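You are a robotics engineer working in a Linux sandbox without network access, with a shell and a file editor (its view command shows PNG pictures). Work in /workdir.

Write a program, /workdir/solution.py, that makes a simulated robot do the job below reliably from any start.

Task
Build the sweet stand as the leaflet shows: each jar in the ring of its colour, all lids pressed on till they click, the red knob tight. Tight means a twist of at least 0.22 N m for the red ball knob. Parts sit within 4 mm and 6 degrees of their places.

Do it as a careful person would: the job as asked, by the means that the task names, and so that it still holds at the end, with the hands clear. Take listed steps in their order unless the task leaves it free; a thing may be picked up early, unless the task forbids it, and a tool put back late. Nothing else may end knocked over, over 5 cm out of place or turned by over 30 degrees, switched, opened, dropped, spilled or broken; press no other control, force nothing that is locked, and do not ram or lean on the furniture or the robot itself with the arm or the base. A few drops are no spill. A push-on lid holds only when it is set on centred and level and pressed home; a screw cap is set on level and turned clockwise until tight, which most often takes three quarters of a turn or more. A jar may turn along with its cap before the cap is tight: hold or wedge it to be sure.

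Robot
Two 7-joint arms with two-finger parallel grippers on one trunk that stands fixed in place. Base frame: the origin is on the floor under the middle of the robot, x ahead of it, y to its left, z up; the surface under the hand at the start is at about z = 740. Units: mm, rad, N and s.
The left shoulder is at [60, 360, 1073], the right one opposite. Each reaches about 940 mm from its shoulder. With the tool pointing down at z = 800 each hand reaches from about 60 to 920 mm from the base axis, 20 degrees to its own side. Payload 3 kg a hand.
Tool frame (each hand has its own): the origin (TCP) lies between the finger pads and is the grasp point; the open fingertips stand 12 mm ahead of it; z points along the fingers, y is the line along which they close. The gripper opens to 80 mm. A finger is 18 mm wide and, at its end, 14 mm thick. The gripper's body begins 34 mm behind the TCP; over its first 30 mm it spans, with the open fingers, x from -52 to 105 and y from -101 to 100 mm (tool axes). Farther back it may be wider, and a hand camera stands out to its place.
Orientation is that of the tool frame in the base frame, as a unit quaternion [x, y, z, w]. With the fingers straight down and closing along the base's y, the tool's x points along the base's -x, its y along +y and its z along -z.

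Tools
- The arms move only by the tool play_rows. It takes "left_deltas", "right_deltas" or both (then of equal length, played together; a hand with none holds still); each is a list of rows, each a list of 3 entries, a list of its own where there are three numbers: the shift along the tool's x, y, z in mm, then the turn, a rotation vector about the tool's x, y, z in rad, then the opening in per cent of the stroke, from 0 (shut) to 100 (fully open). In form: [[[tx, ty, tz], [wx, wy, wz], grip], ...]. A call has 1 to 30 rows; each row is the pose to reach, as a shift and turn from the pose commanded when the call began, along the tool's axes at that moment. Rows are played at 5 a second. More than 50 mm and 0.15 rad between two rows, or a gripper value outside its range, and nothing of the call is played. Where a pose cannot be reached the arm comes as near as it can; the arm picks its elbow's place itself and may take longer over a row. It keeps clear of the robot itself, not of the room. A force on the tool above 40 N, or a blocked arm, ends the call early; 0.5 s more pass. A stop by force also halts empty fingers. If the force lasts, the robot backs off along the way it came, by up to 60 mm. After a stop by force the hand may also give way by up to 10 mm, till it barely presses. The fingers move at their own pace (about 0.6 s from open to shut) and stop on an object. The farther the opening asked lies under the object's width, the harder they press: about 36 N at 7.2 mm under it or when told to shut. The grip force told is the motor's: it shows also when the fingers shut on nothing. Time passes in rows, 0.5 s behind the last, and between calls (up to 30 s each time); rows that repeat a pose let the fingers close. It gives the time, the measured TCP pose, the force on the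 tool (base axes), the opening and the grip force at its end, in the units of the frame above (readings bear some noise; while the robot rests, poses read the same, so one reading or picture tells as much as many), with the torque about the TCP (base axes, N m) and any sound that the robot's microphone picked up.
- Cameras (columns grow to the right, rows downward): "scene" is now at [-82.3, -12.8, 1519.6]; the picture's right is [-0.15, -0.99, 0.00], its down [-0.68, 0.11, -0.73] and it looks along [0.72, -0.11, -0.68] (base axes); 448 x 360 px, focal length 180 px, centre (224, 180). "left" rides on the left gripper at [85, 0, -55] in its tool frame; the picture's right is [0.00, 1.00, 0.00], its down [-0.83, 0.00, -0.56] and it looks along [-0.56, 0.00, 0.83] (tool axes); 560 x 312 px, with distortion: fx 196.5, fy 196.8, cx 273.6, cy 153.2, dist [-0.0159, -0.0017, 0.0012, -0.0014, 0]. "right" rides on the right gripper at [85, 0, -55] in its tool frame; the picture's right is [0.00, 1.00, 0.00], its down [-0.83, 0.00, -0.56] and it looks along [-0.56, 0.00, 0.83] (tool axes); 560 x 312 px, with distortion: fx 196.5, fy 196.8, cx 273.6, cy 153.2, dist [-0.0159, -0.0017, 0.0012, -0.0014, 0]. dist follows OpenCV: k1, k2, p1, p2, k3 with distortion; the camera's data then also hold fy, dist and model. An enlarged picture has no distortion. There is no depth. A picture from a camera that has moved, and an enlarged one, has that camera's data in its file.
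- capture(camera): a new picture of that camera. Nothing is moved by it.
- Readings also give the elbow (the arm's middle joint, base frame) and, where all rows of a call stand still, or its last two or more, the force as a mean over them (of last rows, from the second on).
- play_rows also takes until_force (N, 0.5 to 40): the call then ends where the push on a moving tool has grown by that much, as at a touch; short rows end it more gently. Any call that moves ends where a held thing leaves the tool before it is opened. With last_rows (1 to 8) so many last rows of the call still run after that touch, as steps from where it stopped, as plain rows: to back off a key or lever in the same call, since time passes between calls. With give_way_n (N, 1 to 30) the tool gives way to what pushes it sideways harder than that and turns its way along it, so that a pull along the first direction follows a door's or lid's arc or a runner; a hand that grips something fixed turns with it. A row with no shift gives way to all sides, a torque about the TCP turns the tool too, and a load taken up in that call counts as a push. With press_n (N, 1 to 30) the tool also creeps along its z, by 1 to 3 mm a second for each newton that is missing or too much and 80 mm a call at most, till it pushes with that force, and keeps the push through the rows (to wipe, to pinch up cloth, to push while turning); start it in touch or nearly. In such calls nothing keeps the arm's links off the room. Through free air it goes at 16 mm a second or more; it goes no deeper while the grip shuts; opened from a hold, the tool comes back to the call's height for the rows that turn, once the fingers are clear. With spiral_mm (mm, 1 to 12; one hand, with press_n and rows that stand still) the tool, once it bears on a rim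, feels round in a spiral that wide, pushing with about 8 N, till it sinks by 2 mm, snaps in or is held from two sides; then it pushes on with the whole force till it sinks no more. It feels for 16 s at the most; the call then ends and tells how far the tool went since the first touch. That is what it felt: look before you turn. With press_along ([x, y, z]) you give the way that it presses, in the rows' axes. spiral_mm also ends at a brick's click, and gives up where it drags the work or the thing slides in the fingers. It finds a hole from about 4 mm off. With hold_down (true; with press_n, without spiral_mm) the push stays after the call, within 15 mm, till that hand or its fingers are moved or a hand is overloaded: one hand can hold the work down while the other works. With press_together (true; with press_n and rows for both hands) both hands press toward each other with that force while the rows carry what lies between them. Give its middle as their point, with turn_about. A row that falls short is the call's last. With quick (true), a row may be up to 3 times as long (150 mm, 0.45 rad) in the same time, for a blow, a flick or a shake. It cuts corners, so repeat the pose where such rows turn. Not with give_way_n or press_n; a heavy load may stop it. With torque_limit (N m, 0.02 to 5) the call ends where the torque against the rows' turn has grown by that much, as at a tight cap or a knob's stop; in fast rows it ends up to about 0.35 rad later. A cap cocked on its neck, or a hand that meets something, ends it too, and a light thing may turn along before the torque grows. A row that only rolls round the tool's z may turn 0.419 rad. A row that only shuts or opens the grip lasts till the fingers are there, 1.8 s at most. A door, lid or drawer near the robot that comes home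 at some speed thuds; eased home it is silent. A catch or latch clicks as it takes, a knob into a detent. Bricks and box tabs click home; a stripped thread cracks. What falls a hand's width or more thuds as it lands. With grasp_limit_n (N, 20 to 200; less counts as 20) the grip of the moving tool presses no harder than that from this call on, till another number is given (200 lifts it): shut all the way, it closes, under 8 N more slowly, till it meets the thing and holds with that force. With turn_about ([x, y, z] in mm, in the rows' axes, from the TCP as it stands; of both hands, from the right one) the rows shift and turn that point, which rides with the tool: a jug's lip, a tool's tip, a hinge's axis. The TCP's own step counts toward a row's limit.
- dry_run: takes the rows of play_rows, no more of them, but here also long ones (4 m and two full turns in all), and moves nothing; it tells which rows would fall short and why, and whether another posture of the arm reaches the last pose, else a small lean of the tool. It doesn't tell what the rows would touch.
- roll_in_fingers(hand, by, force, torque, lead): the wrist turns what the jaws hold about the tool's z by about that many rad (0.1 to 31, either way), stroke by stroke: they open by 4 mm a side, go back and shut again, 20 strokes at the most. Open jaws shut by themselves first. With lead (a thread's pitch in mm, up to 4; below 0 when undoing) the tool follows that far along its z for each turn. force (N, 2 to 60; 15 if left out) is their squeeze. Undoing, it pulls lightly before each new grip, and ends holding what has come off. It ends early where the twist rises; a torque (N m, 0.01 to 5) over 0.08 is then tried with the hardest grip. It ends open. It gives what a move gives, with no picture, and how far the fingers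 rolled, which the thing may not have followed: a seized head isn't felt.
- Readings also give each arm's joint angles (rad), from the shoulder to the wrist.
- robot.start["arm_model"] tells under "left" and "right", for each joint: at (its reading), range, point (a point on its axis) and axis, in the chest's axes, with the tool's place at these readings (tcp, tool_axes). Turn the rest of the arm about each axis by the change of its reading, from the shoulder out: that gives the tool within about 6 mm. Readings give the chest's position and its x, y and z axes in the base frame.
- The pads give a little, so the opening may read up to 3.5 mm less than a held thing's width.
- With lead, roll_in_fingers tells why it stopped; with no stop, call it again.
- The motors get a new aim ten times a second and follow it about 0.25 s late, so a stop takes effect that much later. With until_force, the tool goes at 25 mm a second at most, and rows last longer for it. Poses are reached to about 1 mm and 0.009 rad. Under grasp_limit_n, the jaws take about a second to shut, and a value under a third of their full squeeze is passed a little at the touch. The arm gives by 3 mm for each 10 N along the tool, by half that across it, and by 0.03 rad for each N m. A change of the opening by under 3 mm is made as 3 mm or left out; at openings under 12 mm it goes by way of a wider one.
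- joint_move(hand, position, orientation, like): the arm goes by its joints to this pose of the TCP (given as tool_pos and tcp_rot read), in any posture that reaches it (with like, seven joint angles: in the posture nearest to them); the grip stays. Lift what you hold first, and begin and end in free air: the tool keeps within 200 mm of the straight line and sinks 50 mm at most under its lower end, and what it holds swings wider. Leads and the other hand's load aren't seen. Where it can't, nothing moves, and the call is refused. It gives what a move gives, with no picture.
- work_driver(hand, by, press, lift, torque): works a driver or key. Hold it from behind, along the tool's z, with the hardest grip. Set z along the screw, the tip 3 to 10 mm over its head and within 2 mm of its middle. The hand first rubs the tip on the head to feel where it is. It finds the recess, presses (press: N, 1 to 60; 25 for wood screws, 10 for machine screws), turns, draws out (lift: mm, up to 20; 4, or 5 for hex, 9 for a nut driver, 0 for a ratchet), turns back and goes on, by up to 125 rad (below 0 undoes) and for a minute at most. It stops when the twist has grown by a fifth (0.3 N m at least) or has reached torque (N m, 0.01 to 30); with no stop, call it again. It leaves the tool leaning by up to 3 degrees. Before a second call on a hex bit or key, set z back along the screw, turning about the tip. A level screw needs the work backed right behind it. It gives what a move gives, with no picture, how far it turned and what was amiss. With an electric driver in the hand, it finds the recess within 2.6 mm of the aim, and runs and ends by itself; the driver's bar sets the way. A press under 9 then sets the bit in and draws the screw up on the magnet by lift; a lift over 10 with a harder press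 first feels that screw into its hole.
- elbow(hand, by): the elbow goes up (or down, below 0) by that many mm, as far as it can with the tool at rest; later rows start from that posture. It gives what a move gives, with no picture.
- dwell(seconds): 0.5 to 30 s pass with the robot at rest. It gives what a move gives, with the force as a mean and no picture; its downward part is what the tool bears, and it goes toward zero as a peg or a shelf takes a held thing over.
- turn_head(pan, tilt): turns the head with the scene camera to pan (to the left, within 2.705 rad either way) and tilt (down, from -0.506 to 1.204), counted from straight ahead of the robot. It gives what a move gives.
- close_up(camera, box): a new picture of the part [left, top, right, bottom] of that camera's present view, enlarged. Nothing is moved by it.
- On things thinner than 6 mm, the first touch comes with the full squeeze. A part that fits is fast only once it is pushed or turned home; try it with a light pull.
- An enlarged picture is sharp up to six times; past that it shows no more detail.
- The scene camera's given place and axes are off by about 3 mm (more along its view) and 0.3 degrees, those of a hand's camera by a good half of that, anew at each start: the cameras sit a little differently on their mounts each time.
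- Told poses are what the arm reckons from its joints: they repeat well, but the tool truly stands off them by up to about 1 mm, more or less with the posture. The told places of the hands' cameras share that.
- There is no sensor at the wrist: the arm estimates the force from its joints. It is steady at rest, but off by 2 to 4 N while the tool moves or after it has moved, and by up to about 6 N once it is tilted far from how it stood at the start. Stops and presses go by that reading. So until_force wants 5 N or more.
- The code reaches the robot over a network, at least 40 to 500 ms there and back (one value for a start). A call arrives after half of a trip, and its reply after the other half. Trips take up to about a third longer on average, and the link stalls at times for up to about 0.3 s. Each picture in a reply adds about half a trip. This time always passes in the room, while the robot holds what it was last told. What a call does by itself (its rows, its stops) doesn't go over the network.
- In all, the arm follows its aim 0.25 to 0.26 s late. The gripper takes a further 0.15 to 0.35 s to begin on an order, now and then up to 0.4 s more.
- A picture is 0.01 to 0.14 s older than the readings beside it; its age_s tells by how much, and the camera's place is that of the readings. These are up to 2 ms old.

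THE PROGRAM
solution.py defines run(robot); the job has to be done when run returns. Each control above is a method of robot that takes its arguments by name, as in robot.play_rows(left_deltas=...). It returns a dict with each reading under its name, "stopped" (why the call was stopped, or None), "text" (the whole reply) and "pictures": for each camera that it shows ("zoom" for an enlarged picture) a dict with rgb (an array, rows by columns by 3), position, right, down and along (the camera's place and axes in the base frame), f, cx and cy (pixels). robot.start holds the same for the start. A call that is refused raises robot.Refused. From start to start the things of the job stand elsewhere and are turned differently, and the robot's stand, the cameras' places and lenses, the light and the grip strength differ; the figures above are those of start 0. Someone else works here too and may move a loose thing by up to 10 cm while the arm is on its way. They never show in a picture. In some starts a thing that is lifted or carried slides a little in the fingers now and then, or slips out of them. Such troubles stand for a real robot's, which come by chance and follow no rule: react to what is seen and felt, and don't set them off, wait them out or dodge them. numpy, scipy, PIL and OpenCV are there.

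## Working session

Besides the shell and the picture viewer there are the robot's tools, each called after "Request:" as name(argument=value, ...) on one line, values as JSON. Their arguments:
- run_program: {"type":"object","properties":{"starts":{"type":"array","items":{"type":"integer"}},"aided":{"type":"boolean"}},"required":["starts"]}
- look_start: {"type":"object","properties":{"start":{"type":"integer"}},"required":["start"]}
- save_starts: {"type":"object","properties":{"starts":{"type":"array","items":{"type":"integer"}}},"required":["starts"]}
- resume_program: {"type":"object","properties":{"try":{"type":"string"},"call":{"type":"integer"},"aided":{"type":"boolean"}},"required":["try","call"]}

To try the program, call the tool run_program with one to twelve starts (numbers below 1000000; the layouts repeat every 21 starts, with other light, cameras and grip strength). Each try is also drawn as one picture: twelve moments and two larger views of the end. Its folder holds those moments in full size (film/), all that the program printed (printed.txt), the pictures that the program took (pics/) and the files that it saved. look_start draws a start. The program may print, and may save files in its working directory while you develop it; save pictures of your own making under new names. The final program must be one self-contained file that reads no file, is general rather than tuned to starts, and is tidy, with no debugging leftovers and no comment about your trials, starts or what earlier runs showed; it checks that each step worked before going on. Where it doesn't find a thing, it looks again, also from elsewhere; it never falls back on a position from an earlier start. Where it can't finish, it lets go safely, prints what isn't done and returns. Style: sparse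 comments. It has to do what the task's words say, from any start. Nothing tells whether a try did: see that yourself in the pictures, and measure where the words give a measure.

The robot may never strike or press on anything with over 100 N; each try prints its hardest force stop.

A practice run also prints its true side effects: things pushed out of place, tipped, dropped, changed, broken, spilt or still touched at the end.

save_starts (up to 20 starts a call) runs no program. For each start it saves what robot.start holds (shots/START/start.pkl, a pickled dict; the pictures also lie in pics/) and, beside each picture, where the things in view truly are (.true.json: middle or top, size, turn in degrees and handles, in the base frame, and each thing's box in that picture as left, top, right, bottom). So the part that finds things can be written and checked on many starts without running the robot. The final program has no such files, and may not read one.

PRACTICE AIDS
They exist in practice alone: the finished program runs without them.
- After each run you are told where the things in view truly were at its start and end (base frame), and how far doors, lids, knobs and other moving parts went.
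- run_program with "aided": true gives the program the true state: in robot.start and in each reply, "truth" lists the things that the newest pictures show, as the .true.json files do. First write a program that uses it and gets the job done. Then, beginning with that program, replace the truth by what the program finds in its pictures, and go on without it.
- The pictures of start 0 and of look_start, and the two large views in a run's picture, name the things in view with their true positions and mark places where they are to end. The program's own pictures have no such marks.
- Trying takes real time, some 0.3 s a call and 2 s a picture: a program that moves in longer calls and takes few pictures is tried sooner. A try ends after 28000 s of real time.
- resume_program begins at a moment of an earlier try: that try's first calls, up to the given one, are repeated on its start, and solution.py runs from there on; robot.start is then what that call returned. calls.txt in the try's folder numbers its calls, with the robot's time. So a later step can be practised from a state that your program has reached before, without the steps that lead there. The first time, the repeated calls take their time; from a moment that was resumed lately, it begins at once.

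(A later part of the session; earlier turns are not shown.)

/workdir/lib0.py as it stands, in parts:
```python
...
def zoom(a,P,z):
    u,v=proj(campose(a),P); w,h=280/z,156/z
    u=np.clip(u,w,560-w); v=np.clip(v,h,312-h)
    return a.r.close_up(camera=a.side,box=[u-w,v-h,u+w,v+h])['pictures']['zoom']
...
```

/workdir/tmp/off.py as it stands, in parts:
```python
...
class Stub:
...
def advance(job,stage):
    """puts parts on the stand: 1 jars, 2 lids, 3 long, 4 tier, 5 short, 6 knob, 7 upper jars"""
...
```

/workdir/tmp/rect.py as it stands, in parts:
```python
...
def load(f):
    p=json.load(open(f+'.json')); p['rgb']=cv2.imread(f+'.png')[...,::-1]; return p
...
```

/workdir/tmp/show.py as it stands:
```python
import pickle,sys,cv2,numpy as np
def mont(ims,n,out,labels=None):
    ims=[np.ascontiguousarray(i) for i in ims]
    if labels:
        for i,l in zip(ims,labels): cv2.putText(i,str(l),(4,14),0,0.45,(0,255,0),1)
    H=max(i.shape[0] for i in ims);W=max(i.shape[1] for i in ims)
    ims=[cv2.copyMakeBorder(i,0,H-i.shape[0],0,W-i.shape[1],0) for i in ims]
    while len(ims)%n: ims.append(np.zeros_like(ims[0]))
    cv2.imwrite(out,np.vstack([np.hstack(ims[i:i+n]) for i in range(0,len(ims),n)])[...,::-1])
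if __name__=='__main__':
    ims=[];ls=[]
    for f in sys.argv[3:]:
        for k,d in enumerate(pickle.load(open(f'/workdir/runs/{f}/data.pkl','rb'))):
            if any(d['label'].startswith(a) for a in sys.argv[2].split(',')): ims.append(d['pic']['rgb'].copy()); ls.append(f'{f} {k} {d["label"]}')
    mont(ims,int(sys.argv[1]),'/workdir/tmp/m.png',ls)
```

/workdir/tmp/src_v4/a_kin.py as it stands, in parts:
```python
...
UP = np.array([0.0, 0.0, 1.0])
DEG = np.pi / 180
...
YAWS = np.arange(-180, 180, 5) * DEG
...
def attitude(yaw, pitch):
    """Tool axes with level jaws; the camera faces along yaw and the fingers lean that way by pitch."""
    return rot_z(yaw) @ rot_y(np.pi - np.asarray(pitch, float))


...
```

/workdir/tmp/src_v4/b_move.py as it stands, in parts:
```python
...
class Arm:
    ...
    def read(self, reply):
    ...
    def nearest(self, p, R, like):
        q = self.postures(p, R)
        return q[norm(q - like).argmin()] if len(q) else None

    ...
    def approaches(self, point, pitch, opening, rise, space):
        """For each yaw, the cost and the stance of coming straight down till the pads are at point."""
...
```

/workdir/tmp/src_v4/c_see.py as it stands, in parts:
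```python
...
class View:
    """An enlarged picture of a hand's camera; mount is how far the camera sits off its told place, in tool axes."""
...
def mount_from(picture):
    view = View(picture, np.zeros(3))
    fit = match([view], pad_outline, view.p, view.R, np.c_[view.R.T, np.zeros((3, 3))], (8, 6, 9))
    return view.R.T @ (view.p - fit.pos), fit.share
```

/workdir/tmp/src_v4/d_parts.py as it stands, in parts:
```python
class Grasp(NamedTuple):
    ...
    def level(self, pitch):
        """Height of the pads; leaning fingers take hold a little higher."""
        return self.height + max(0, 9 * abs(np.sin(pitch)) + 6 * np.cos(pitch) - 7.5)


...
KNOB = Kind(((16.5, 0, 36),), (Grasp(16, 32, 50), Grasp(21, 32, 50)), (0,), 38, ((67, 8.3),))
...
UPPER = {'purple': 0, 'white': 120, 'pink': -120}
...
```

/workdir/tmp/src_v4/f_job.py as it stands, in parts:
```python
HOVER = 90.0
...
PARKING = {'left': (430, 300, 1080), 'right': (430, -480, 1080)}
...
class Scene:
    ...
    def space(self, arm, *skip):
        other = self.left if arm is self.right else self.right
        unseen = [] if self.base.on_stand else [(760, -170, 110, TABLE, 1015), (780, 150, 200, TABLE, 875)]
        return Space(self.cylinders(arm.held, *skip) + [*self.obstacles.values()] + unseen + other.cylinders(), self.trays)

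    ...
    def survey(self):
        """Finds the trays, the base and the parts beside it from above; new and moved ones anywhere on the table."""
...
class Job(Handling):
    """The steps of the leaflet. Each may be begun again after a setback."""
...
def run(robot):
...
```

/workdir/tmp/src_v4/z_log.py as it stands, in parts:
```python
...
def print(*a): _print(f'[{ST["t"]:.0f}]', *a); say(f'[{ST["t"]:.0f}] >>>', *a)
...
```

Request:
run_program(starts=[20,29,36,38])

```text
start 20: the program ran to its end; ended at 1236 s after 606 calls; force stops 4, the hardest at 40 N; side effects: none; picture: runs/022_start20/film.png
truly, at the start (base frame, mm): sweet stand base middle [786.0, -209.0, 874.0], turned -92.0 degrees; red sweet jar middle [783.0, 147.0, 781.0], turned 10.0 degrees; yellow sweet jar middle [656.0, 69.0, 781.0], turned 26.0 degrees; green sweet jar middle [766.0, -7.0, 781.0], turned 13.0 degrees; blue sweet jar middle [637.0, 174.0, 781.0], turned 76.0 degrees; orange sweet jar middle [656.0, -7.0, 781.0], turned 88.0 degrees; pink sweet jar middle [766.0, 69.0, 781.0], turned -175.0 degrees; purple sweet jar middle [870.0, 156.0, 781.0], turned -146.0 degrees; white sweet jar middle [767.0, 221.0, 781.0], turned 175.0 degrees; long spacer sleeve middle [876.0, 221.0, 806.0], turned 0.0 degrees; short spacer sleeve middle [696.0, 156.0, 774.0], turned 155.0 degrees; upper tier middle [822.0, -569.0, 764.0], turned -88.0 degrees; jar lid middle [634.0, -404.0, 758.0], turned 2.0 degrees; jar lid middle [621.0, -287.0, 754.0], turned 164.0 degrees; jar lid middle [798.0, -430.0, 758.0], turned 54.0 degrees; jar lid middle [880.0, -415.0, 758.0], turned 32.0 degrees
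truly, at the end (base frame, mm): sweet stand base middle [786.0, -209.0, 874.0], turned -92.0 degrees; red sweet jar middle [711.0, -206.0, 813.0], turned -21.0 degrees; yellow sweet jar middle [761.0, -280.0, 813.0], turned 20.0 degrees; green sweet jar middle [847.0, -255.0, 813.0], turned 41.0 degrees; blue sweet jar middle [850.0, -166.0, 813.0], turned -24.0 degrees; orange sweet jar middle [766.0, -135.0, 813.0], turned 3.0 degrees; pink sweet jar middle [759.0, -251.0, 943.0], turned -145.0 degrees; purple sweet jar middle [839.0, -210.0, 943.0], turned -178.0 degrees; white sweet jar middle [763.0, -163.0, 943.0], turned 67.0 degrees; long spacer sleeve middle [787.0, -209.0, 838.0], turned 21.0 degrees; short spacer sleeve middle [787.0, -208.0, 971.0], turned 90.0 degrees; upper tier middle [787.0, -208.0, 921.0], turned -92.0 degrees; jar lid middle [763.0, -163.0, 986.0], turned -53.0 degrees; jar lid middle [759.0, -251.0, 986.0], turned -149.0 degrees; jar lid middle [847.0, -255.0, 856.0], turned 169.0 degrees; jar lid middle [850.0, -166.0, 856.0], turned -3.0 degrees
setback: no way to fetch the knob
The stand is built.

start 29: the program ran to its end; ended at 873 s after 508 calls; force stops 1, the hardest at 40 N; side effects: none; picture: runs/022_start29/film.png
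truly, at the start (base frame, mm): sweet stand base middle [789.0, -195.0, 874.0], turned -86.0 degrees; red sweet jar middle [797.0, 145.0, 781.0], turned 178.0 degrees; yellow sweet jar middle [662.0, 86.0, 781.0], turned 21.0 degrees; green sweet jar middle [764.0, 1.0, 781.0], turned 8.0 degrees; blue sweet jar middle [675.0, 238.0, 781.0], turned 7.0 degrees; orange sweet jar middle [655.0, 11.0, 781.0], turned 83.0 degrees; pink sweet jar middle [771.0, 76.0, 781.0], turned -180.0 degrees; purple sweet jar middle [668.0, 162.0, 781.0], turned -118.0 degrees; white sweet jar middle [785.0, 228.0, 781.0], turned 170.0 degrees; long spacer sleeve middle [894.0, 218.0, 806.0], turned -5.0 degrees; short spacer sleeve middle [886.0, 129.0, 774.0], turned 168.0 degrees; upper tier middle [838.0, -555.0, 764.0], turned -86.0 degrees; jar lid middle [607.0, -236.0, 754.0], turned -24.0 degrees; jar lid middle [725.0, -391.0, 758.0], turned 4.0 degrees; jar lid middle [805.0, -386.0, 758.0], turned 4.0 degrees; jar lid middle [873.0, -420.0, 758.0], turned 1.0 degrees
truly, at the end (base frame, mm): sweet stand base middle [789.0, -195.0, 874.0], turned -86.0 degrees; red sweet jar middle [715.0, -201.0, 813.0], turned 157.0 degrees; yellow sweet jar middle [772.0, -270.0, 813.0], turned 6.0 degrees; green sweet jar middle [855.0, -235.0, 814.0], turned 49.0 degrees; blue sweet jar middle [848.0, -146.0, 814.0], turned -108.0 degrees; orange sweet jar middle [761.0, -126.0, 813.0], turned 8.0 degrees; pink sweet jar middle [680.0, 39.0, 781.0], turned 175.0 degrees; purple sweet jar middle [669.0, 162.0, 781.0], turned -118.0 degrees; white sweet jar middle [785.0, 228.0, 781.0], turned 170.0 degrees; long spacer sleeve middle [789.0, -195.0, 838.0], turned 15.0 degrees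; short spacer sleeve middle [790.0, -196.0, 971.0], turned 104.0 degrees; upper tier middle [789.0, -195.0, 921.0], turned -85.0 degrees; jar lid middle [607.0, -236.0, 754.0], turned -24.0 degrees; jar lid middle [772.0, -270.0, 856.0], turned 19.0 degrees; jar lid middle [855.0, -235.0, 856.0], turned 24.0 degrees; jar lid middle [848.0, -146.0, 856.0], turned -65.0 degrees
setback: no way to fetch the knob
setback: no way to fetch the knob
setback: no way to fetch the knob
setback: no way to fetch the knob
setback: no way to fetch the knob
setback: no way to fetch the knob
Not done: the knob is not on the rod; the knob is not tight; the purple jar is not in its ring; the white jar is not in its ring; the pink jar is not in its ring; the purple jar is not closed; the white jar is not closed; the pink jar is not closed

start 36: the program ran to its end; ended at 1047 s after 580 calls; force stops 0; side effects: none; picture: runs/022_start36/film.png
truly, at the start (base frame, mm): sweet stand base middle [785.0, -189.0, 874.0], turned -91.0 degrees; red sweet jar middle [779.0, 145.0, 781.0], turned 108.0 degrees; yellow sweet jar middle [670.0, 67.0, 781.0], turned 27.0 degrees; green sweet jar middle [781.0, -7.0, 781.0], turned 14.0 degrees; blue sweet jar middle [668.0, 219.0, 781.0], turned 13.0 degrees; orange sweet jar middle [671.0, -9.0, 781.0], turned 89.0 degrees; pink sweet jar middle [780.0, 69.0, 781.0], turned -174.0 degrees; purple sweet jar middle [669.0, 143.0, 781.0], turned -111.0 degrees; white sweet jar middle [778.0, 221.0, 781.0], turned 176.0 degrees; long spacer sleeve middle [888.0, 222.0, 806.0], turned 1.0 degrees; short spacer sleeve middle [875.0, 87.0, 774.0], turned -92.0 degrees; upper tier middle [809.0, -574.0, 764.0],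 turned -94.0 degrees; jar lid middle [640.0, -390.0, 758.0], turned -4.0 degrees; jar lid middle [720.0, -396.0, 758.0], turned -4.0 degrees; jar lid middle [802.0, -415.0, 758.0], turned -151.0 degrees; jar lid middle [886.0, -438.0, 758.0], turned 175.0 degrees
truly, at the end (base frame, mm): sweet stand base middle [785.0, -189.0, 874.0], turned -91.0 degrees; red sweet jar middle [710.0, -187.0, 813.0], turned 68.0 degrees; yellow sweet jar middle [762.0, -260.0, 813.0], turned 1.0 degrees; green sweet jar middle [847.0, -235.0, 813.0], turned 48.0 degrees; blue sweet jar middle [849.0, -145.0, 813.0], turned -106.0 degrees; orange sweet jar middle [764.0, -115.0, 813.0], turned -1.0 degrees; pink sweet jar middle [758.0, -233.0, 943.0], turned -144.0 degrees; purple sweet jar middle [837.0, -190.0, 943.0], turned -155.0 degrees; white sweet jar middle [761.0, -143.0, 943.0], turned 65.0 degrees; long spacer sleeve middle [786.0, -189.0, 838.0], turned 21.0 degrees; short spacer sleeve middle [785.0, -189.0, 971.0], turned -72.0 degrees; upper tier middle [785.0, -189.0, 921.0], turned -91.0 degrees; jar lid middle [758.0, -233.0, 986.0], turned 56.0 degrees; jar lid middle [764.0, -115.0, 856.0], turned 21.0 degrees; jar lid middle [847.0, -235.0, 856.0], turned -72.0 degrees; jar lid middle [849.0, -145.0, 856.0], turned 106.0 degrees
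The stand is built.

start 38: the program ran to its end; ended at 1394 s after 694 calls; force stops 1, the hardest at 40 N; side effects: none; picture: runs/022_start38/film.png
truly, at the start (base frame, mm): sweet stand base middle [784.0, -207.0, 874.0], turned -89.0 degrees; red sweet jar middle [717.0, 146.0, 781.0], turned 110.0 degrees; yellow sweet jar middle [611.0, 65.0, 781.0], turned 29.0 degrees; green sweet jar middle [724.0, -6.0, 781.0], turned 15.0 degrees; blue sweet jar middle [705.0, 231.0, 781.0], turned -64.0 degrees; orange sweet jar middle [614.0, -11.0, 781.0], turned 91.0 degrees; pink sweet jar middle [721.0, 70.0, 781.0], turned -172.0 degrees; purple sweet jar middle [629.0, 184.0, 781.0], turned 94.0 degrees; white sweet jar middle [836.0, 141.0, 781.0], turned -58.0 degrees; long spacer sleeve middle [824.0, 227.0, 806.0], turned 3.0 degrees; short spacer sleeve middle [827.0, 42.0, 774.0], turned -117.0 degrees; upper tier middle [770.0, -559.0, 764.0], turned -93.0 degrees; jar lid middle [610.0, -195.0, 754.0], turned -5.0 degrees; jar lid middle [676.0, -384.0, 758.0], turned -3.0 degrees; jar lid middle [755.0, -387.0, 758.0], turned -3.0 degrees; jar lid middle [835.0, -412.0, 758.0], turned -33.0 degrees
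truly, at the end (base frame, mm): sweet stand base middle [784.0, -207.0, 874.0], turned -89.0 degrees; red sweet jar middle [709.0, -208.0, 813.0], turned 66.0 degrees; yellow sweet jar middle [763.0, -280.0, 813.0], turned 19.0 degrees; green sweet jar middle [847.0, -250.0, 813.0], turned 29.0 degrees; blue sweet jar middle [845.0, -161.0, 813.0], turned 165.0 degrees; orange sweet jar middle [760.0, -135.0, 813.0], turned 3.0 degrees; pink sweet jar middle [758.0, -252.0, 943.0], turned -148.0 degrees; purple sweet jar middle [837.0, -205.0, 943.0], turned 11.0 degrees; white sweet jar middle [757.0, -163.0, 943.0], turned -169.0 degrees; long spacer sleeve middle [783.0, -207.0, 838.0], turned -123.0 degrees; short spacer sleeve middle [784.0, -207.0, 971.0], turned -101.0 degrees; upper tier middle [784.0, -207.0, 921.0], turned -89.0 degrees; jar lid middle [837.0, -205.0, 986.0], turned -30.0 degrees; jar lid middle [760.0, -135.0, 856.0], turned -48.0 degrees; jar lid middle [847.0, -250.0, 856.0], turned 12.0 degrees; jar lid middle [845.0, -161.0, 856.0], turned -115.0 degrees
setback: the lid is not where it was
setback: the long sleeve does not come to rest at its height
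The stand is built.
```

```bash
cd /workdir; ls runs/022_start20 | head; head -c 1500 runs/022_start20/calls.txt; echo; grep -n -i -E "stop|force" runs/022_start20/calls.txt | cut -c1-260 | head -60
```

```text
calls.txt
film
film.png
pics
printed.txt
solution.py
1 0.1 s close_up
2 0.6 s close_up
3 2.3 s joint_move
4 7.8 s joint_move
5 8.0 s close_up
6 10.2 s joint_move
7 10.4 s close_up
8 12.2 s joint_move
9 12.4 s close_up
10 14.6 s joint_move
11 14.8 s close_up
12 17.4 s joint_move
13 19.8 s joint_move
14 25.5 s joint_move
15 25.7 s close_up
16 27.8 s joint_move
17 29.8 s joint_move
18 30.0 s close_up
19 31.9 s joint_move
20 32.1 s close_up
21 34.4 s joint_move
22 34.6 s close_up
23 36.6 s joint_move
24 36.8 s close_up
25 44.6 s play_rows
26 49.5 s joint_move
27 49.7 s close_up
28 51.2 s joint_move
29 51.4 s close_up
30 52.4 s joint_move
31 54.2 s play_rows
32 56.2 s play_rows
33 58.7 s play_rows
34 60.3 s joint_move
35 61.9 s joint_move
36 63.2 s joint_move
37 63.4 s close_up
38 64.8 s joint_move
39 65.0 s close_up
40 66.1 s joint_move
41 69.6 s play_rows
42 71.1 s play_rows
43 73.0 s play_rows
44 73.3 s close_up
45 76.9 s play_rows
46 78.8 s joint_move
47 81.9 s joint_move
48 82.1 s close_up
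49 83.4 s joint_move
50 83.6 s close_up
51 84.7 s joint_move
52 86.7 s play_rows
53 87.9 s play_rows
54 90.4 s play_rows
55 93.5 s joint_move
56 96.0 s joint_move
57 97.5 s joint_move
58 97.7 s close_up
59 99.7 s joint_move
60 99.9 s close_up
61 100.9 s joint_move
62 104.9 s play_rows
63 106.4 s play_rows
64 108.3 s play_rows
65 108.6 s close_up
66 110.7 s play_rows
67 114.8 s joint_move
68 116.5 s joint_move
69 118.4 s joint_move
70 119.8 s joint_move
71 120.0 s close_up
72 121.3 s joint_move
73 121.5 s close_up
74 122.6 s joint_move
75 124.
```

View /workdir/runs/022_start20/film.png

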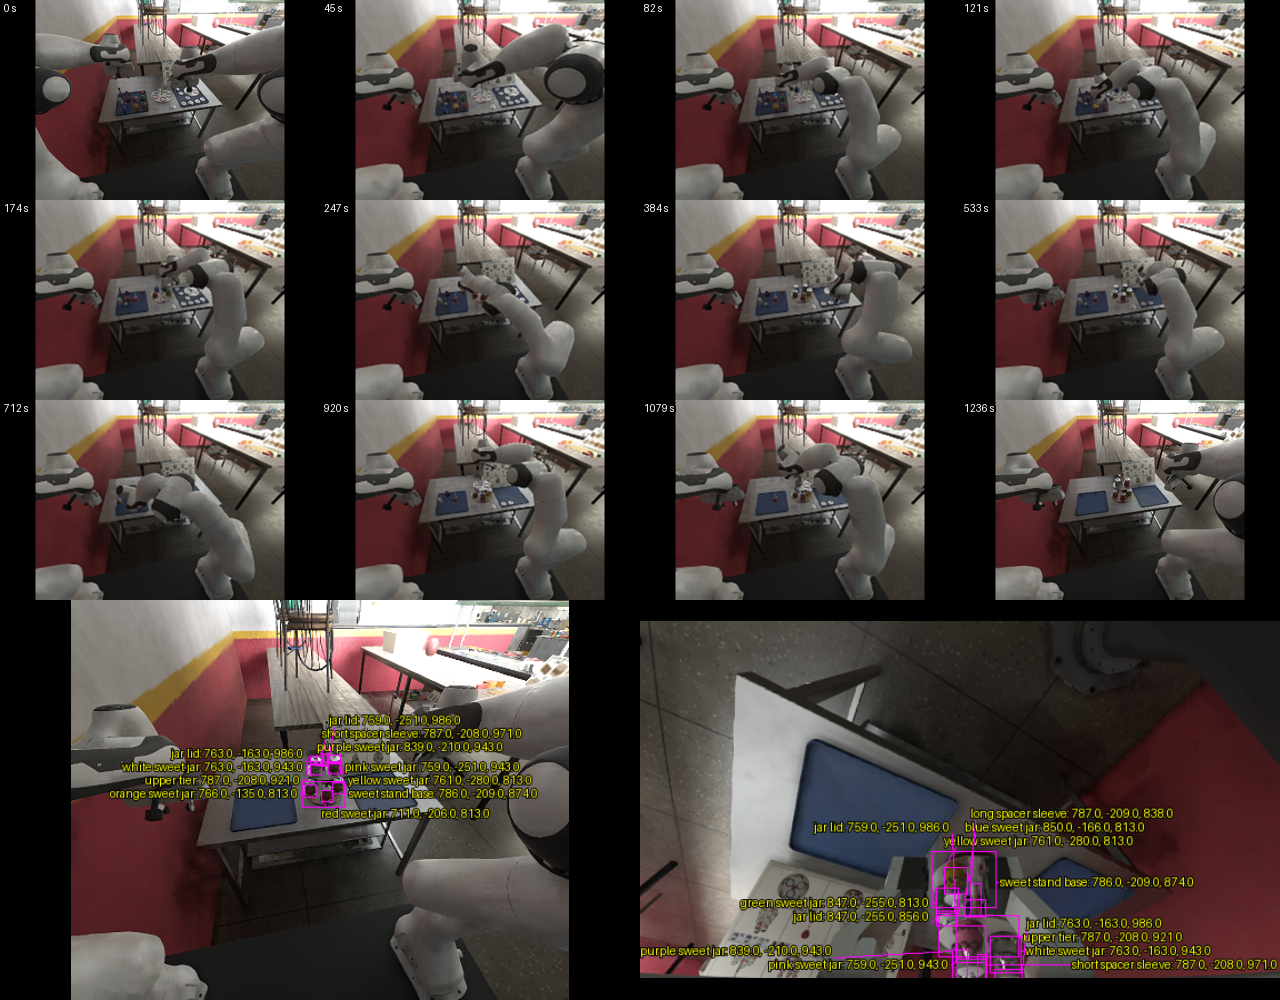

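```bash
cd /workdir; cat runs/022_start20/printed.txt; python3 - <<'E'
import re
for s in (20,29,36,38):
    L=[l.split() for l in open(f'runs/022_start{s}/calls.txt')]
    print(s, set(l[3] for l in L), max(len(l) for l in L))
    out='';t0=0
    for l in L:
        t=float(l[1]); c={'close_up':'C','joint_move':'j','play_rows':'p','roll_in_fingers':'R'}[l[3]]
        out+= (f'p{t-t0:.0f}' if c=='p' else c); t0=t
        if int(l[0])%50==0: out+=f'\n[{l[0]} {t:.0f}] '
    print(out)
E
grep -h "limit" runs/01[89]*/log.txt | head
```

```text
setback: no way to fetch the knob
The stand is built.
20 {'roll_in_fingers', 'joint_move', 'close_up', 'play_rows'} 4
CCjjCjCjCjCjjjCjjCjCjCjCp8jCjCjp2p2p2jjjCjCjp4p2p2Cp4jjCjC
[50 84] jp2p1p2jjjCjCjp4p2p2Cp2jjjjCjCjp2p2p2jCjCjp4p1p2Cp2jCjCjp2p2p3jjjjC
[100 164] jCjp4p1p2Cp4jjjjCjCjp2p2p2jjCjCjp4p2p2Cp3jjjCjCjp2p2p3jjjjjCjCjp4
[150 247] p2p1p2p2p3jjjjCjCjp2p2p2jjjCjCjp4p2p1p2p2p2jjCjCjp2p2p3jjjjCjCjp4p2p1p2
[200 332] p2p2jjjjCjCjp2p2p2jjCjCjp4p2p2p1p2p2p2jjCjCjp2p2p3jjjCjCjp4p2p2p1p2p2jj
[250 413] Cjjp7jjCjCjp2p2p2jjCjp5p2p2jjp3jjCjCjCjp2p2p2jjCjCjp6p7p4p4p1p6jCjC
[300 516] p4jjjCjCjp2p2p2jjjCjCjp6p4p4p2p4jCp3jjCjCjp3p2p2jjCjCjp5p2p4p1p3jCjj
[350 608] jCjCjCjCjjjjCjjCjCjCjCjjp11jjjjjCjCjp2p2p3jjCjp4p2p3p2jCjCj
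[400 729] p3p2p3jjjCjCjp4jp2p5p3p3p1p2p2jCjCjp2RRp1p2jjp8jjCjCjp2p2p2jjCjp4p1p3jj
[450 967] p5jjCjCjp2p2p2jjjCjCjp4p2p2Cjjjp7jjCjCjp2p2p2jjCjp4p2p2jjp4jjCjCj
[500 1059] p2p1p2jjCjCjp4p2p2Cp3jjCjCjp2p2p2jjjjCjCjp4p1p2Cp5jjCjCjp2p2p3jjjCj
[550 1142] Cjp4p2p1p2p2p4jjjCjCjp2p2p2jjjjjCjCjp4p2p1p2p2p4jjjCjCjp2p2p2jjCjCjp4
[600 1225] p2p1p2p2jj
29 {'joint_move', 'close_up', 'play_rows'} 4
CCjjCjCjCjCjjjCjjCjCjCjCp7jjCjCjp2p1p2jjjCjCjp4p1p2Cp3jjCj
[50 79] Cjp2p2p2jjjCjCjp4p1p2Cp2jjjCjCjp2p2p2jCjCjp4p1p2Cp2jCjCjp2p2p2jjjCj
[100 153] Cjp4p1p2Cp3jjjjjCjCjp2p2p2jjCjCjp4p1p2Cp3jjCjCjp2p1p2jjjjjCjCjp4p2
[150 229] p1p2p2p3jjjjjCjCjp2p1p2jjCjCjp4p2p1p2p2p2jCjCjp2p1p2jjjCjCjp4p2p2p1p2p2p2
[200 304] jjjjCjCjp2p1p3jjCjCjp4p2p1p2p2p2jjCjCjp2p1p2jjjCjCjp4p2p1p2p2jjCjjp6
[250 380] jjCjCjp2p1p2jjCjp5p1p2jjp3jjCjjCjCjp2p1p2jjjCjCjp5p7p4p4p1p6jCjCp4j
[300 473] jCjCjp2p2p2jjjCjCjp6p4p4p1p3jCjjp13jjCjCjp3p2p2jjCjp4p1p2jjp3jjjCjC
[350 568] jp2p1p2jjjCjCjp5p2p4p1p3jCjjp16jjCjCjp2p2p2jCjp4p1p2jjjCjCjCjCjjjj
[400 678] CjjCjCjCjCjjjCjCjCjCjjjCjjCjCjCjCjjjCjCjCjCjjjjCjj
[450 770] CjCjCjCjjjCjCjCjCjjjjCjjCjCjCjCjjjCjCjCjCjjjjCjjCj
[500 862] CjCjjCjj
36 {'roll_in_fingers', 'joint_move', 'close_up', 'play_rows'} 4
CCjjCjCjCjCjjjCjjCjCjCjCp7jjCjCjp2p2p2jjjCjCjp4p1p2Cp3jjCj
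[50 75] Cjp2p2p2jjjCjCjp4p1p2Cp2jjjCjCjp2p2p2jCjCjp4p1p2Cp2jCjCjp2p2p2jjjjC
[100 146] jCjp4p1p2Cp3jjjjCjCjp2p2p2jjCjCjp4p1p2Cp3jjCjCjp2p1p2jjjjCjCjp4p2p1
[150 221] p2p2p2jjjjjCjCjp2p1p2jjCjCjp4p2p2p1p2p2p2jjCjCjp2p1p2jjjCjCjp4p2p1p2p2p2
[200 292] jjjCjCjp2p2p2jCjCjp3p2p2p1p2p2p2jjCjCjp2p1p2jjjCjCjp4p2p1p2p2jjjCjjp6
[250 364] jjCjCjp2p1p2jjCjp4p2p2jjp3jjCjCjCjp2p1p2jjjCjCjp5p7p4p4p1p6jCjCp4jj
[300 453] jCjCjp2p1p3jjjCjCjp5p4p4p1p3jCjjp12jjCjCjp2p1p2jjCjp4p1p2jjp4jjjCjC
[350 545] jp2p2p2jjjCjCjp5p2p2p1p3jCjjp9jjCjCjp2p1p2jjCjp4p1p2jjp3jjjCjCjp2p2p2
[400 636] jjCjCjp1jp2p5p4p2p1p1p2jjCjCjp2RRp1p2p4jjjCjCjp2p2p2jjjCjCjp4p1p2Cjj
[450 846] p7jjCjCjp2p2p2jjCjp4p1p2jjp5jjCjCjp2p2p2jjCjCjp4p2p2Cp3jjCjCjp2p2p2j
[500 928] jjjCjCjp4p1p2Cp5jjCjCjp2p1p2jjCjCjp4p2p1p2p2p4jjjCjCjp2p1p2jjjCjCj
[550 999] p4p2p1p2p2p4jjjCjCjp2p1p2jjCjCjp4p2p2p1p2p2jj
38 {'roll_in_fingers', 'joint_move', 'close_up', 'play_rows'} 4
CCjjCjCjCjCjjjjCjjCjCjCjCjjjCjCjCjCjjjjCjjCjCjCjCp4
[50 85] jjCjCjp2p2p3jjjCjCjp4p2p2Cp5jjCjCjp2p1p2jjjjCjCjp4p1p3Cp2jjjjCjC
[100 166] jp2p2p3jCjCjp4p2p2Cp2jCjCjp2p2p3jjjjjCjCjp4p1p2Cp2jjjjCjCjp2p2p3jjC
[150 244] jCjp4p2p2Cp4jjCjCjp2p2p2jjjjCjCjp4p2p1p2p2p3jjjjjCjCjp2p2p3jjCjCjp4
[200 331] p2p1p2p2p2jjCjCp2jjjCjCjCjCjjjCjjCjCjCjCp3jjCjCjp2p2p3jjCjCj
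[250 412] p4p2p1p2p2p2jjjCjCjp2p2p2jjCjCjp4p2p1p2p2p2jCjCjp2p2p3jjCjCjp4p2p2p1p2p2jj
[300 492] jCjjp6jjCjCjp2p2p3jjCjp5p2p3jjp3jjCjCjCjp2p2p2jjCjCjp6p7p5p5p1p6jjC
[350 598] jp6p2p3jjjCjCjCjCjjjjCjjCjCjCjCjCp4jCjjjCjCjp2p2p3jjCjCjp6
[400 689] p7p5p4p1p6jCjCp4jjjCjCjp2p2p2jjjCjCjp6p4p5p1p4jCjjp10jjCjCjp3p2p3jCjp5
[450 804] p1p2jjp4jjCjCjp3p2p2jjCjCjp6p2p4p2p3jCjjp11jjCjCjp2p2p2jjjCjp7p1p2jjp2
[500 915] jjCjCjp2p2p3jjCjCjp1jp2p5p4p3p2p2p2jCjCjp2RRp1p2p4jjjCjCjp2p2p2jjjjC
[550 1139] jCjp4p1p2Cjjjp7jjCjCjp2p2p2jjCjp4p2p3jjp4jjCjCjp2p2p3jjCjCjp4p1p2Cp4
[600 1232] jjCjCjp2p2p3jjjCjCjp4p2p2Cp4jjCjCjp2p2p3jjjjjCjCjp4p2p2p1p2p2p4jjjC
[650 1320] jCjp2p2p3jjjjCjCjp4p2p2p1p3p2p4jjjCjCjp2p2p2jjCjCjp4p2p1p2p2jj
```

```bash
cd /workdir; cat tmp/off.py tmp/k2.py tmp/dev.py; ls runs/022_start29/pics | head -8; cat runs/022_start29/pics/$(ls runs/022_start29/pics | grep json | head -1)
```

```text
"""offline scene from a run's first survey"""
exec(open('/workdir/tmp/dev.py').read())
exec(compile(open('/workdir/src/f_job.py').read(),'/workdir/src/f_job.py','exec'))
class Stub:
    class Refused(Exception): pass
    def __init__(s,n): s.start=pickle.load(open(f'/workdir/shots/{n%21}/start.pkl','rb'))
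def scene(run,first=None):
    r=Run(run); job=Job(Stub(int(run.split('start')[1])))
    ks=[k for k,d in r.pics.items() if 'overview' in d['by']]
    ks=ks[:9] if first is None else [k for k in ks if k>=first][:9]
    job.overview=lambda spread:[View(r.pic(k),r.pics[k]['mount']) for k in ks]
    def park(arm):
        p,R=np.array(PARKING[arm.side]),attitude(0.,0.); arm.q=arm.nearest(p,R,arm.q); arm.p,arm.R=p*1.,R; arm.parked=True
    job.park=park
    for a in job.arms: park(a)
    job.survey()
    return r,job
def advance(job,stage):
    """puts parts on the stand: 1 jars, 2 lids, 3 long, 4 tier, 5 short, 6 knob, 7 upper jars"""
    b=job.base
    def on(p,pos): p.pos,p.on_stand,p.fitted=pos,True,True
    lids=sorted(job.lids,key=lambda l:-norm(l.pos-job.right.kin.shoulder))
    for c,l in zip(LOWER,lids):
        if stage>=1: on(job.jars[c],b.ring(c))
        if stage>=2: on(l,b.ring(c)+LID_SEAT*UP)
    for s,p in ((3,job.long),(4,job.tier),(5,job.short),(6,job.knob)):
        if stage>=s: on(p,b.pos+STACK[p.kind]*UP); p.R=b.R
    if stage>=7:
        for c in UPPER: on(job.jars[c],job.tier.ring(c))
exec(open('/workdir/tmp/off.py').read())
r,job=scene(sys.argv[1]); k=job.knob
print({p.name:(p.pos-k.pos)[:2].round().tolist() for p in job.parts if norm(p.pos-k.pos)<260})
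def show(t):
    print(t,end=': ')
    for arm in job.arms:
        sp=job.space(arm,k); g=KNOB.grasps[1]; out=[]
        for p in (20,30,35,40,45,-30,-35,-40,-45,-50,-60):
            c,_=arm.approaches(k.pos+g.level(p*DEG)*UP,p*DEG,g.opening,HOVER,sp)
            if np.isfinite(c.min()): out.append(f'{p}:{c.min():.1f}@{YAWS[c.argmin()]/DEG:.0f}')
        print(arm.side,*out,end=' | ')
    print()
show('start')
for c in LOWER:
    job.jars[c].pos=job.base.ring(c); show(c)
job.jars['pink'].pos=None; show('nopink')
for c in LOWER: job.jars[c].pos=None
show('nojars')
import pickle,sys,time,glob
sys.path.insert(0,'/workdir/tmp')
from show import mont
for _f in sorted(glob.glob('/workdir/src/[a-e]_*.py')): exec(compile(open(_f).read(),_f,'exec'))
from scipy.optimize import least_squares
cv2.setNumThreads(1)
np.set_printoptions(precision=2,suppress=True,linewidth=170)
def loadrun(n): return pickle.load(open(f'/workdir/runs/{n}/data.pkl','rb'))
def overlay(pic,view,items,sc=1,blockers=()):
    im=cv2.resize(pic['rgb'],None,fx=sc,fy=sc,interpolation=cv2.INTER_CUBIC)
    im=np.clip(im*min(3,110/np.median(im)),0,255).astype(np.uint8)
    for outline,pos,R in items:
        for u in view.edges(outline,pos,R,blockers)[1]:
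            cv2.circle(im,tuple((((u+.5)*sc-.5)*16).round().astype(int).tolist()),12,(0,255,0),-1,cv2.LINE_AA,4)
    return im
def tfind(T,name): return [t for t in T if name in t['name']]
def tpos(t): return np.array([*t['centre'][:2],t['foot_top_z'][0]])
def bundle(pics,things,m0=np.zeros(6),free_f=False,iters=(6,4,3,2.5,2.5),blockers=()):
    """things: list of [outline,pos,yaw]; returns mount, f scale, things"""
    x=np.r_[m0*[1,1,1,1000,1000,1000],0,np.concatenate([np.r_[p,y/DEG] for _,p,y in things])]
    V=[View(p,m0) for p in pics]
    def setv(x):
        for v,p in zip(V,pics):
            A=np.array([p[k] for k in ('right','down','along')]).T
            v.eye=p['position']+A@x[:3]; v.axes=A@Rotation.from_rotvec(x[3:6]/1000).as_matrix(); v.f=p['f']*(1+x[6]/1000)
    for reach in iters:
        setv(x); obs=[]
        for v in V:
            for k,(o,_,_) in enumerate(things):
                pos,R=x[7+4*k:10+4*k],rot_z(x[10+4*k]*DEG)
                P,u,n,mix=v.edges(o,pos,R,blockers)
                if len(P)<10: continue
                off,sure=v.offsets(u,n,mix,reach); obs.append((v,k,(P-pos)@R,u+off[:,None]*n,n,np.sqrt(sure)))
        def res(x):
            setv(x)
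            return np.concatenate([((v.project(x[7+4*k:10+4*k]+L@rot_z(x[10+4*k]*DEG).T)-u)*n).sum(1)*w for v,k,L,u,n,w in obs]+[x[:3]/5,x[3:6]/5,[x[6]*(.1 if free_f else 100)]])
        r=least_squares(res,x,loss='cauchy',f_scale=.2*reach); x=r.x
    return x,np.median(abs(r.fun))

def mounts(D):
    out={}
    for d in D:
        if d['label']=='open': out[d['side']]=mount_from(d['pic'])[0]
    return out
class Run:
    def __init__(s,n):
        s.name=n; s.log=pickle.load(open(f'/workdir/runs/{n}/log.pkl','rb')); s.pics={d['n']:d for d in s.log if d['k']=='pic'}
        s.files=sorted(glob.glob(f'/workdir/runs/{n}/pics/*zoom.png'),key=lambda f:int(f.split('/')[-1].split('_')[0])); s.files=s.files[len(s.files)-len(s.pics):] if len(s.files)>len(s.pics) else s.files
        s.matches=[d for d in s.log if d['k']=='match' and d['by'] not in('refine','mount_from')]
    def pic(s,n): return dict(s.pics[n]['cam'],rgb=cv2.imread(s.files[n-1])[...,::-1].copy())
    def view(s,n):
        d=s.pics[n]; v=View(s.pic(n),d['mount']); v.cover_hand(d['opening']); return v
def part_of(name):
    k={'base':BASE,'upper tier':TIER,'long sleeve':LONG,'short sleeve':SHORT,'lid':LID,'knob':KNOB,'rod':ROD}.get(name,JAR)
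    return Part(name,k,name.split()[0] if k is JAR else None)
000_left.json
000_left.png
000_right.json
000_right.png
000_scene.json
000_scene.png
001_zoom.json
001_zoom.png
{"position": [558.5, 245.7, 1109.3], "right": [-0.0014, 1.0, 0.0001], "down": [0.8268, 0.0011, 0.5624], "along": [0.5624, 0.0008, -0.8268], "f": 196.5, "cx": 273.6, "cy": 153.2, "fy": 196.8, "dist": [-0.0159, -0.0017, 0.0012, -0.0014, 0], "model": "radial", "age_s": 0.03}
```

View /workdir/runs/022_start29/film.png

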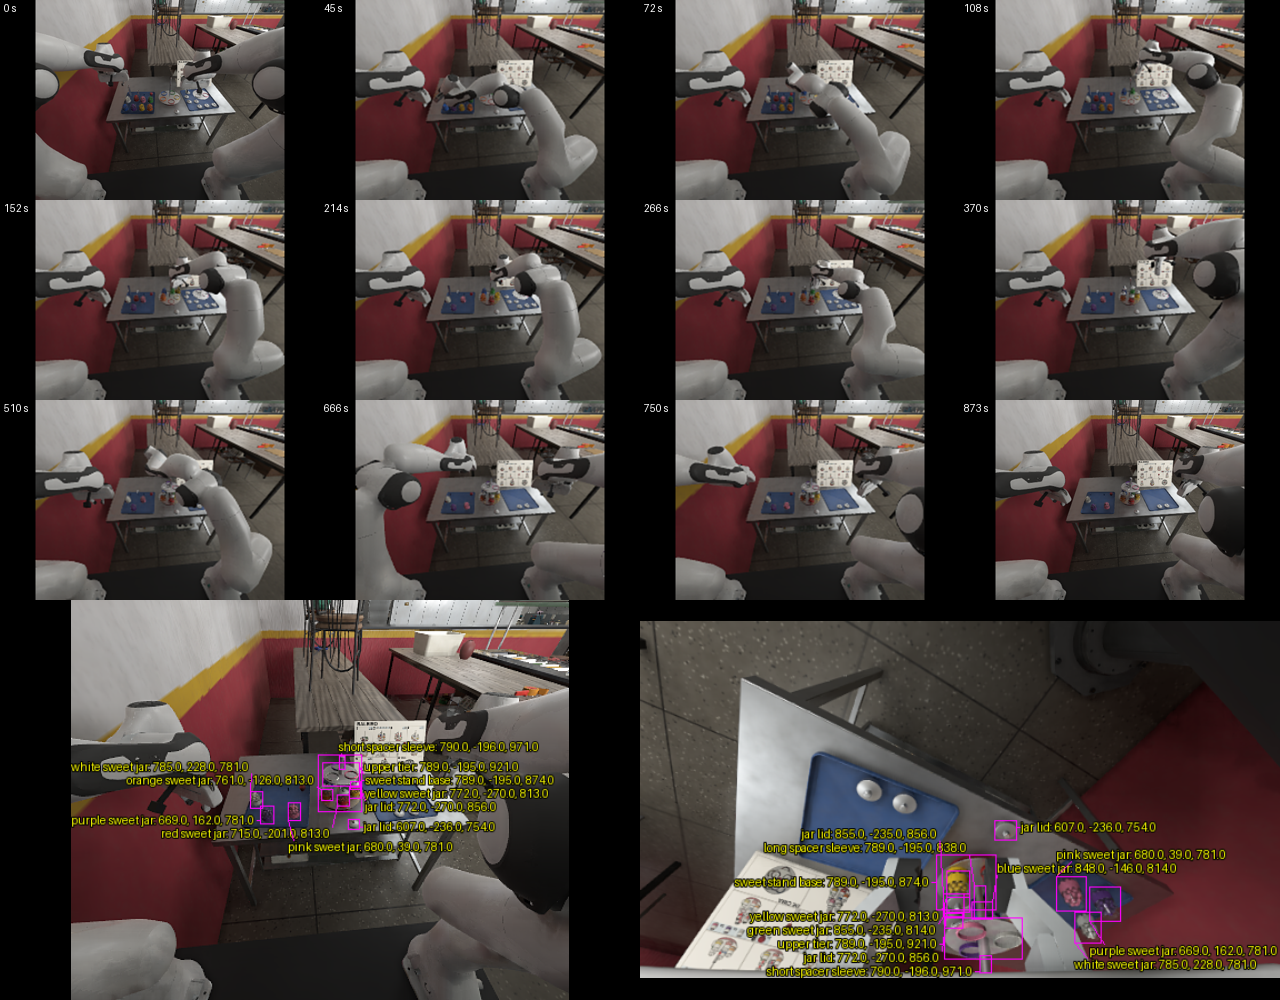

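```bash
cd /workdir; export OPENBLAS_NUM_THREADS=1; cat >> tmp/off.py <<'E'
import json
def rawpic(run,n):
    f=f'/workdir/runs/{run}/pics/{n:03d}_zoom'
    d=json.load(open(f+'.json')); d={k:(np.array(v) if isinstance(v,list) else v) for k,v in d.items()}
    d['rgb']=cv2.imread(f+'.png')[...,::-1].copy(); return d
def scene2(run,ks=None):
    job=Job(Stub(int(run.split('start')[1])))
    ns=sorted(int(f.split('/')[-1].split('_')[0]) for f in glob.glob(f'/workdir/runs/{run}/pics/*zoom.png'))
    m=[mount_from(rawpic(run,n))[0] for n in ns[:2]]
    ks=ks or ns[2:11]
    job.overview=lambda spread:[View(rawpic(run,k),m[i>=4]) for i,k in enumerate(ks)]
    def park(arm):
        p,R=np.array(PARKING[arm.side]),attitude(0.,0.); arm.q=arm.nearest(p,R,arm.q); arm.p,arm.R=p*1.,R; arm.parked=True
    job.park=park
    for a in job.arms: park(a)
    job.survey()
    return job
E
cat > tmp/k3.py <<'E'
exec(open('/workdir/tmp/off.py').read())
job=scene2(sys.argv[1]); k=job.knob; advance(job,5)
print(k.pos,job.base.pos,job.trays)
for c in UPPER:
    print(c,job.jars[c].pos)
def show(t):
    print(t)
    for arm in job.arms:
        sp=job.space(arm,k)
        for g in KNOB.grasps:
            out=[]
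            for p in (20,30,35,40,45,50,55,60,70,-30,-35,-40,-45,-50,-55,-60,-70):
                c,_=arm.approaches(k.pos+g.level(p*DEG)*UP,p*DEG,g.opening,HOVER,sp)
                if np.isfinite(c.min()): out.append(f'{p}:{c.min():.1f}@{YAWS[c.argmin()]/DEG:.0f}')
            print('  ',arm.side,g.height,*out)
show('start')
job.jars['pink'].pos=np.array([680,39,744.]); show('pink moved')
for c in UPPER: job.jars[c].pos=None
show('no jars')
E
python3 tmp/k3.py 022_start29; python3 tmp/k3.py 022_start20
```

```text
[872.71 -10.31 744.  ] [ 788.03 -195.14  740.  ] [Tray(middle=array([776., 114.]), yaw=np.float64(-0.10471975511965978)), Tray(middle=array([ 772., -502.]), yaw=np.float64(0.05235987755982989))]
purple [667.87 161.53 744.  ]
white [783.62 226.94 744.  ]
pink [769.75  76.3  744.  ]
start
   left 16
   left 21
   right 16
   right 21
pink moved
   left 16
   left 21
   right 16
   right 21
no jars
   left 16 -50:2.6@145 -60:1.8@130
   left 21 -45:1.3@145 -50:1.7@140 -55:0.9@130 -60:1.0@130
   right 16
   right 21Traceback (most recent call last):
  File "/workdir/tmp/k3.py", line 2, in <module>
    job=scene2(sys.argv[1]); k=job.knob; advance(job,5)
  File "<string>", line 36, in scene2
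  File "<string>", line 6, in __init__
FileNotFoundError: [Errno 2] No such file or directory: '/workdir/shots/20/start.pkl'
```

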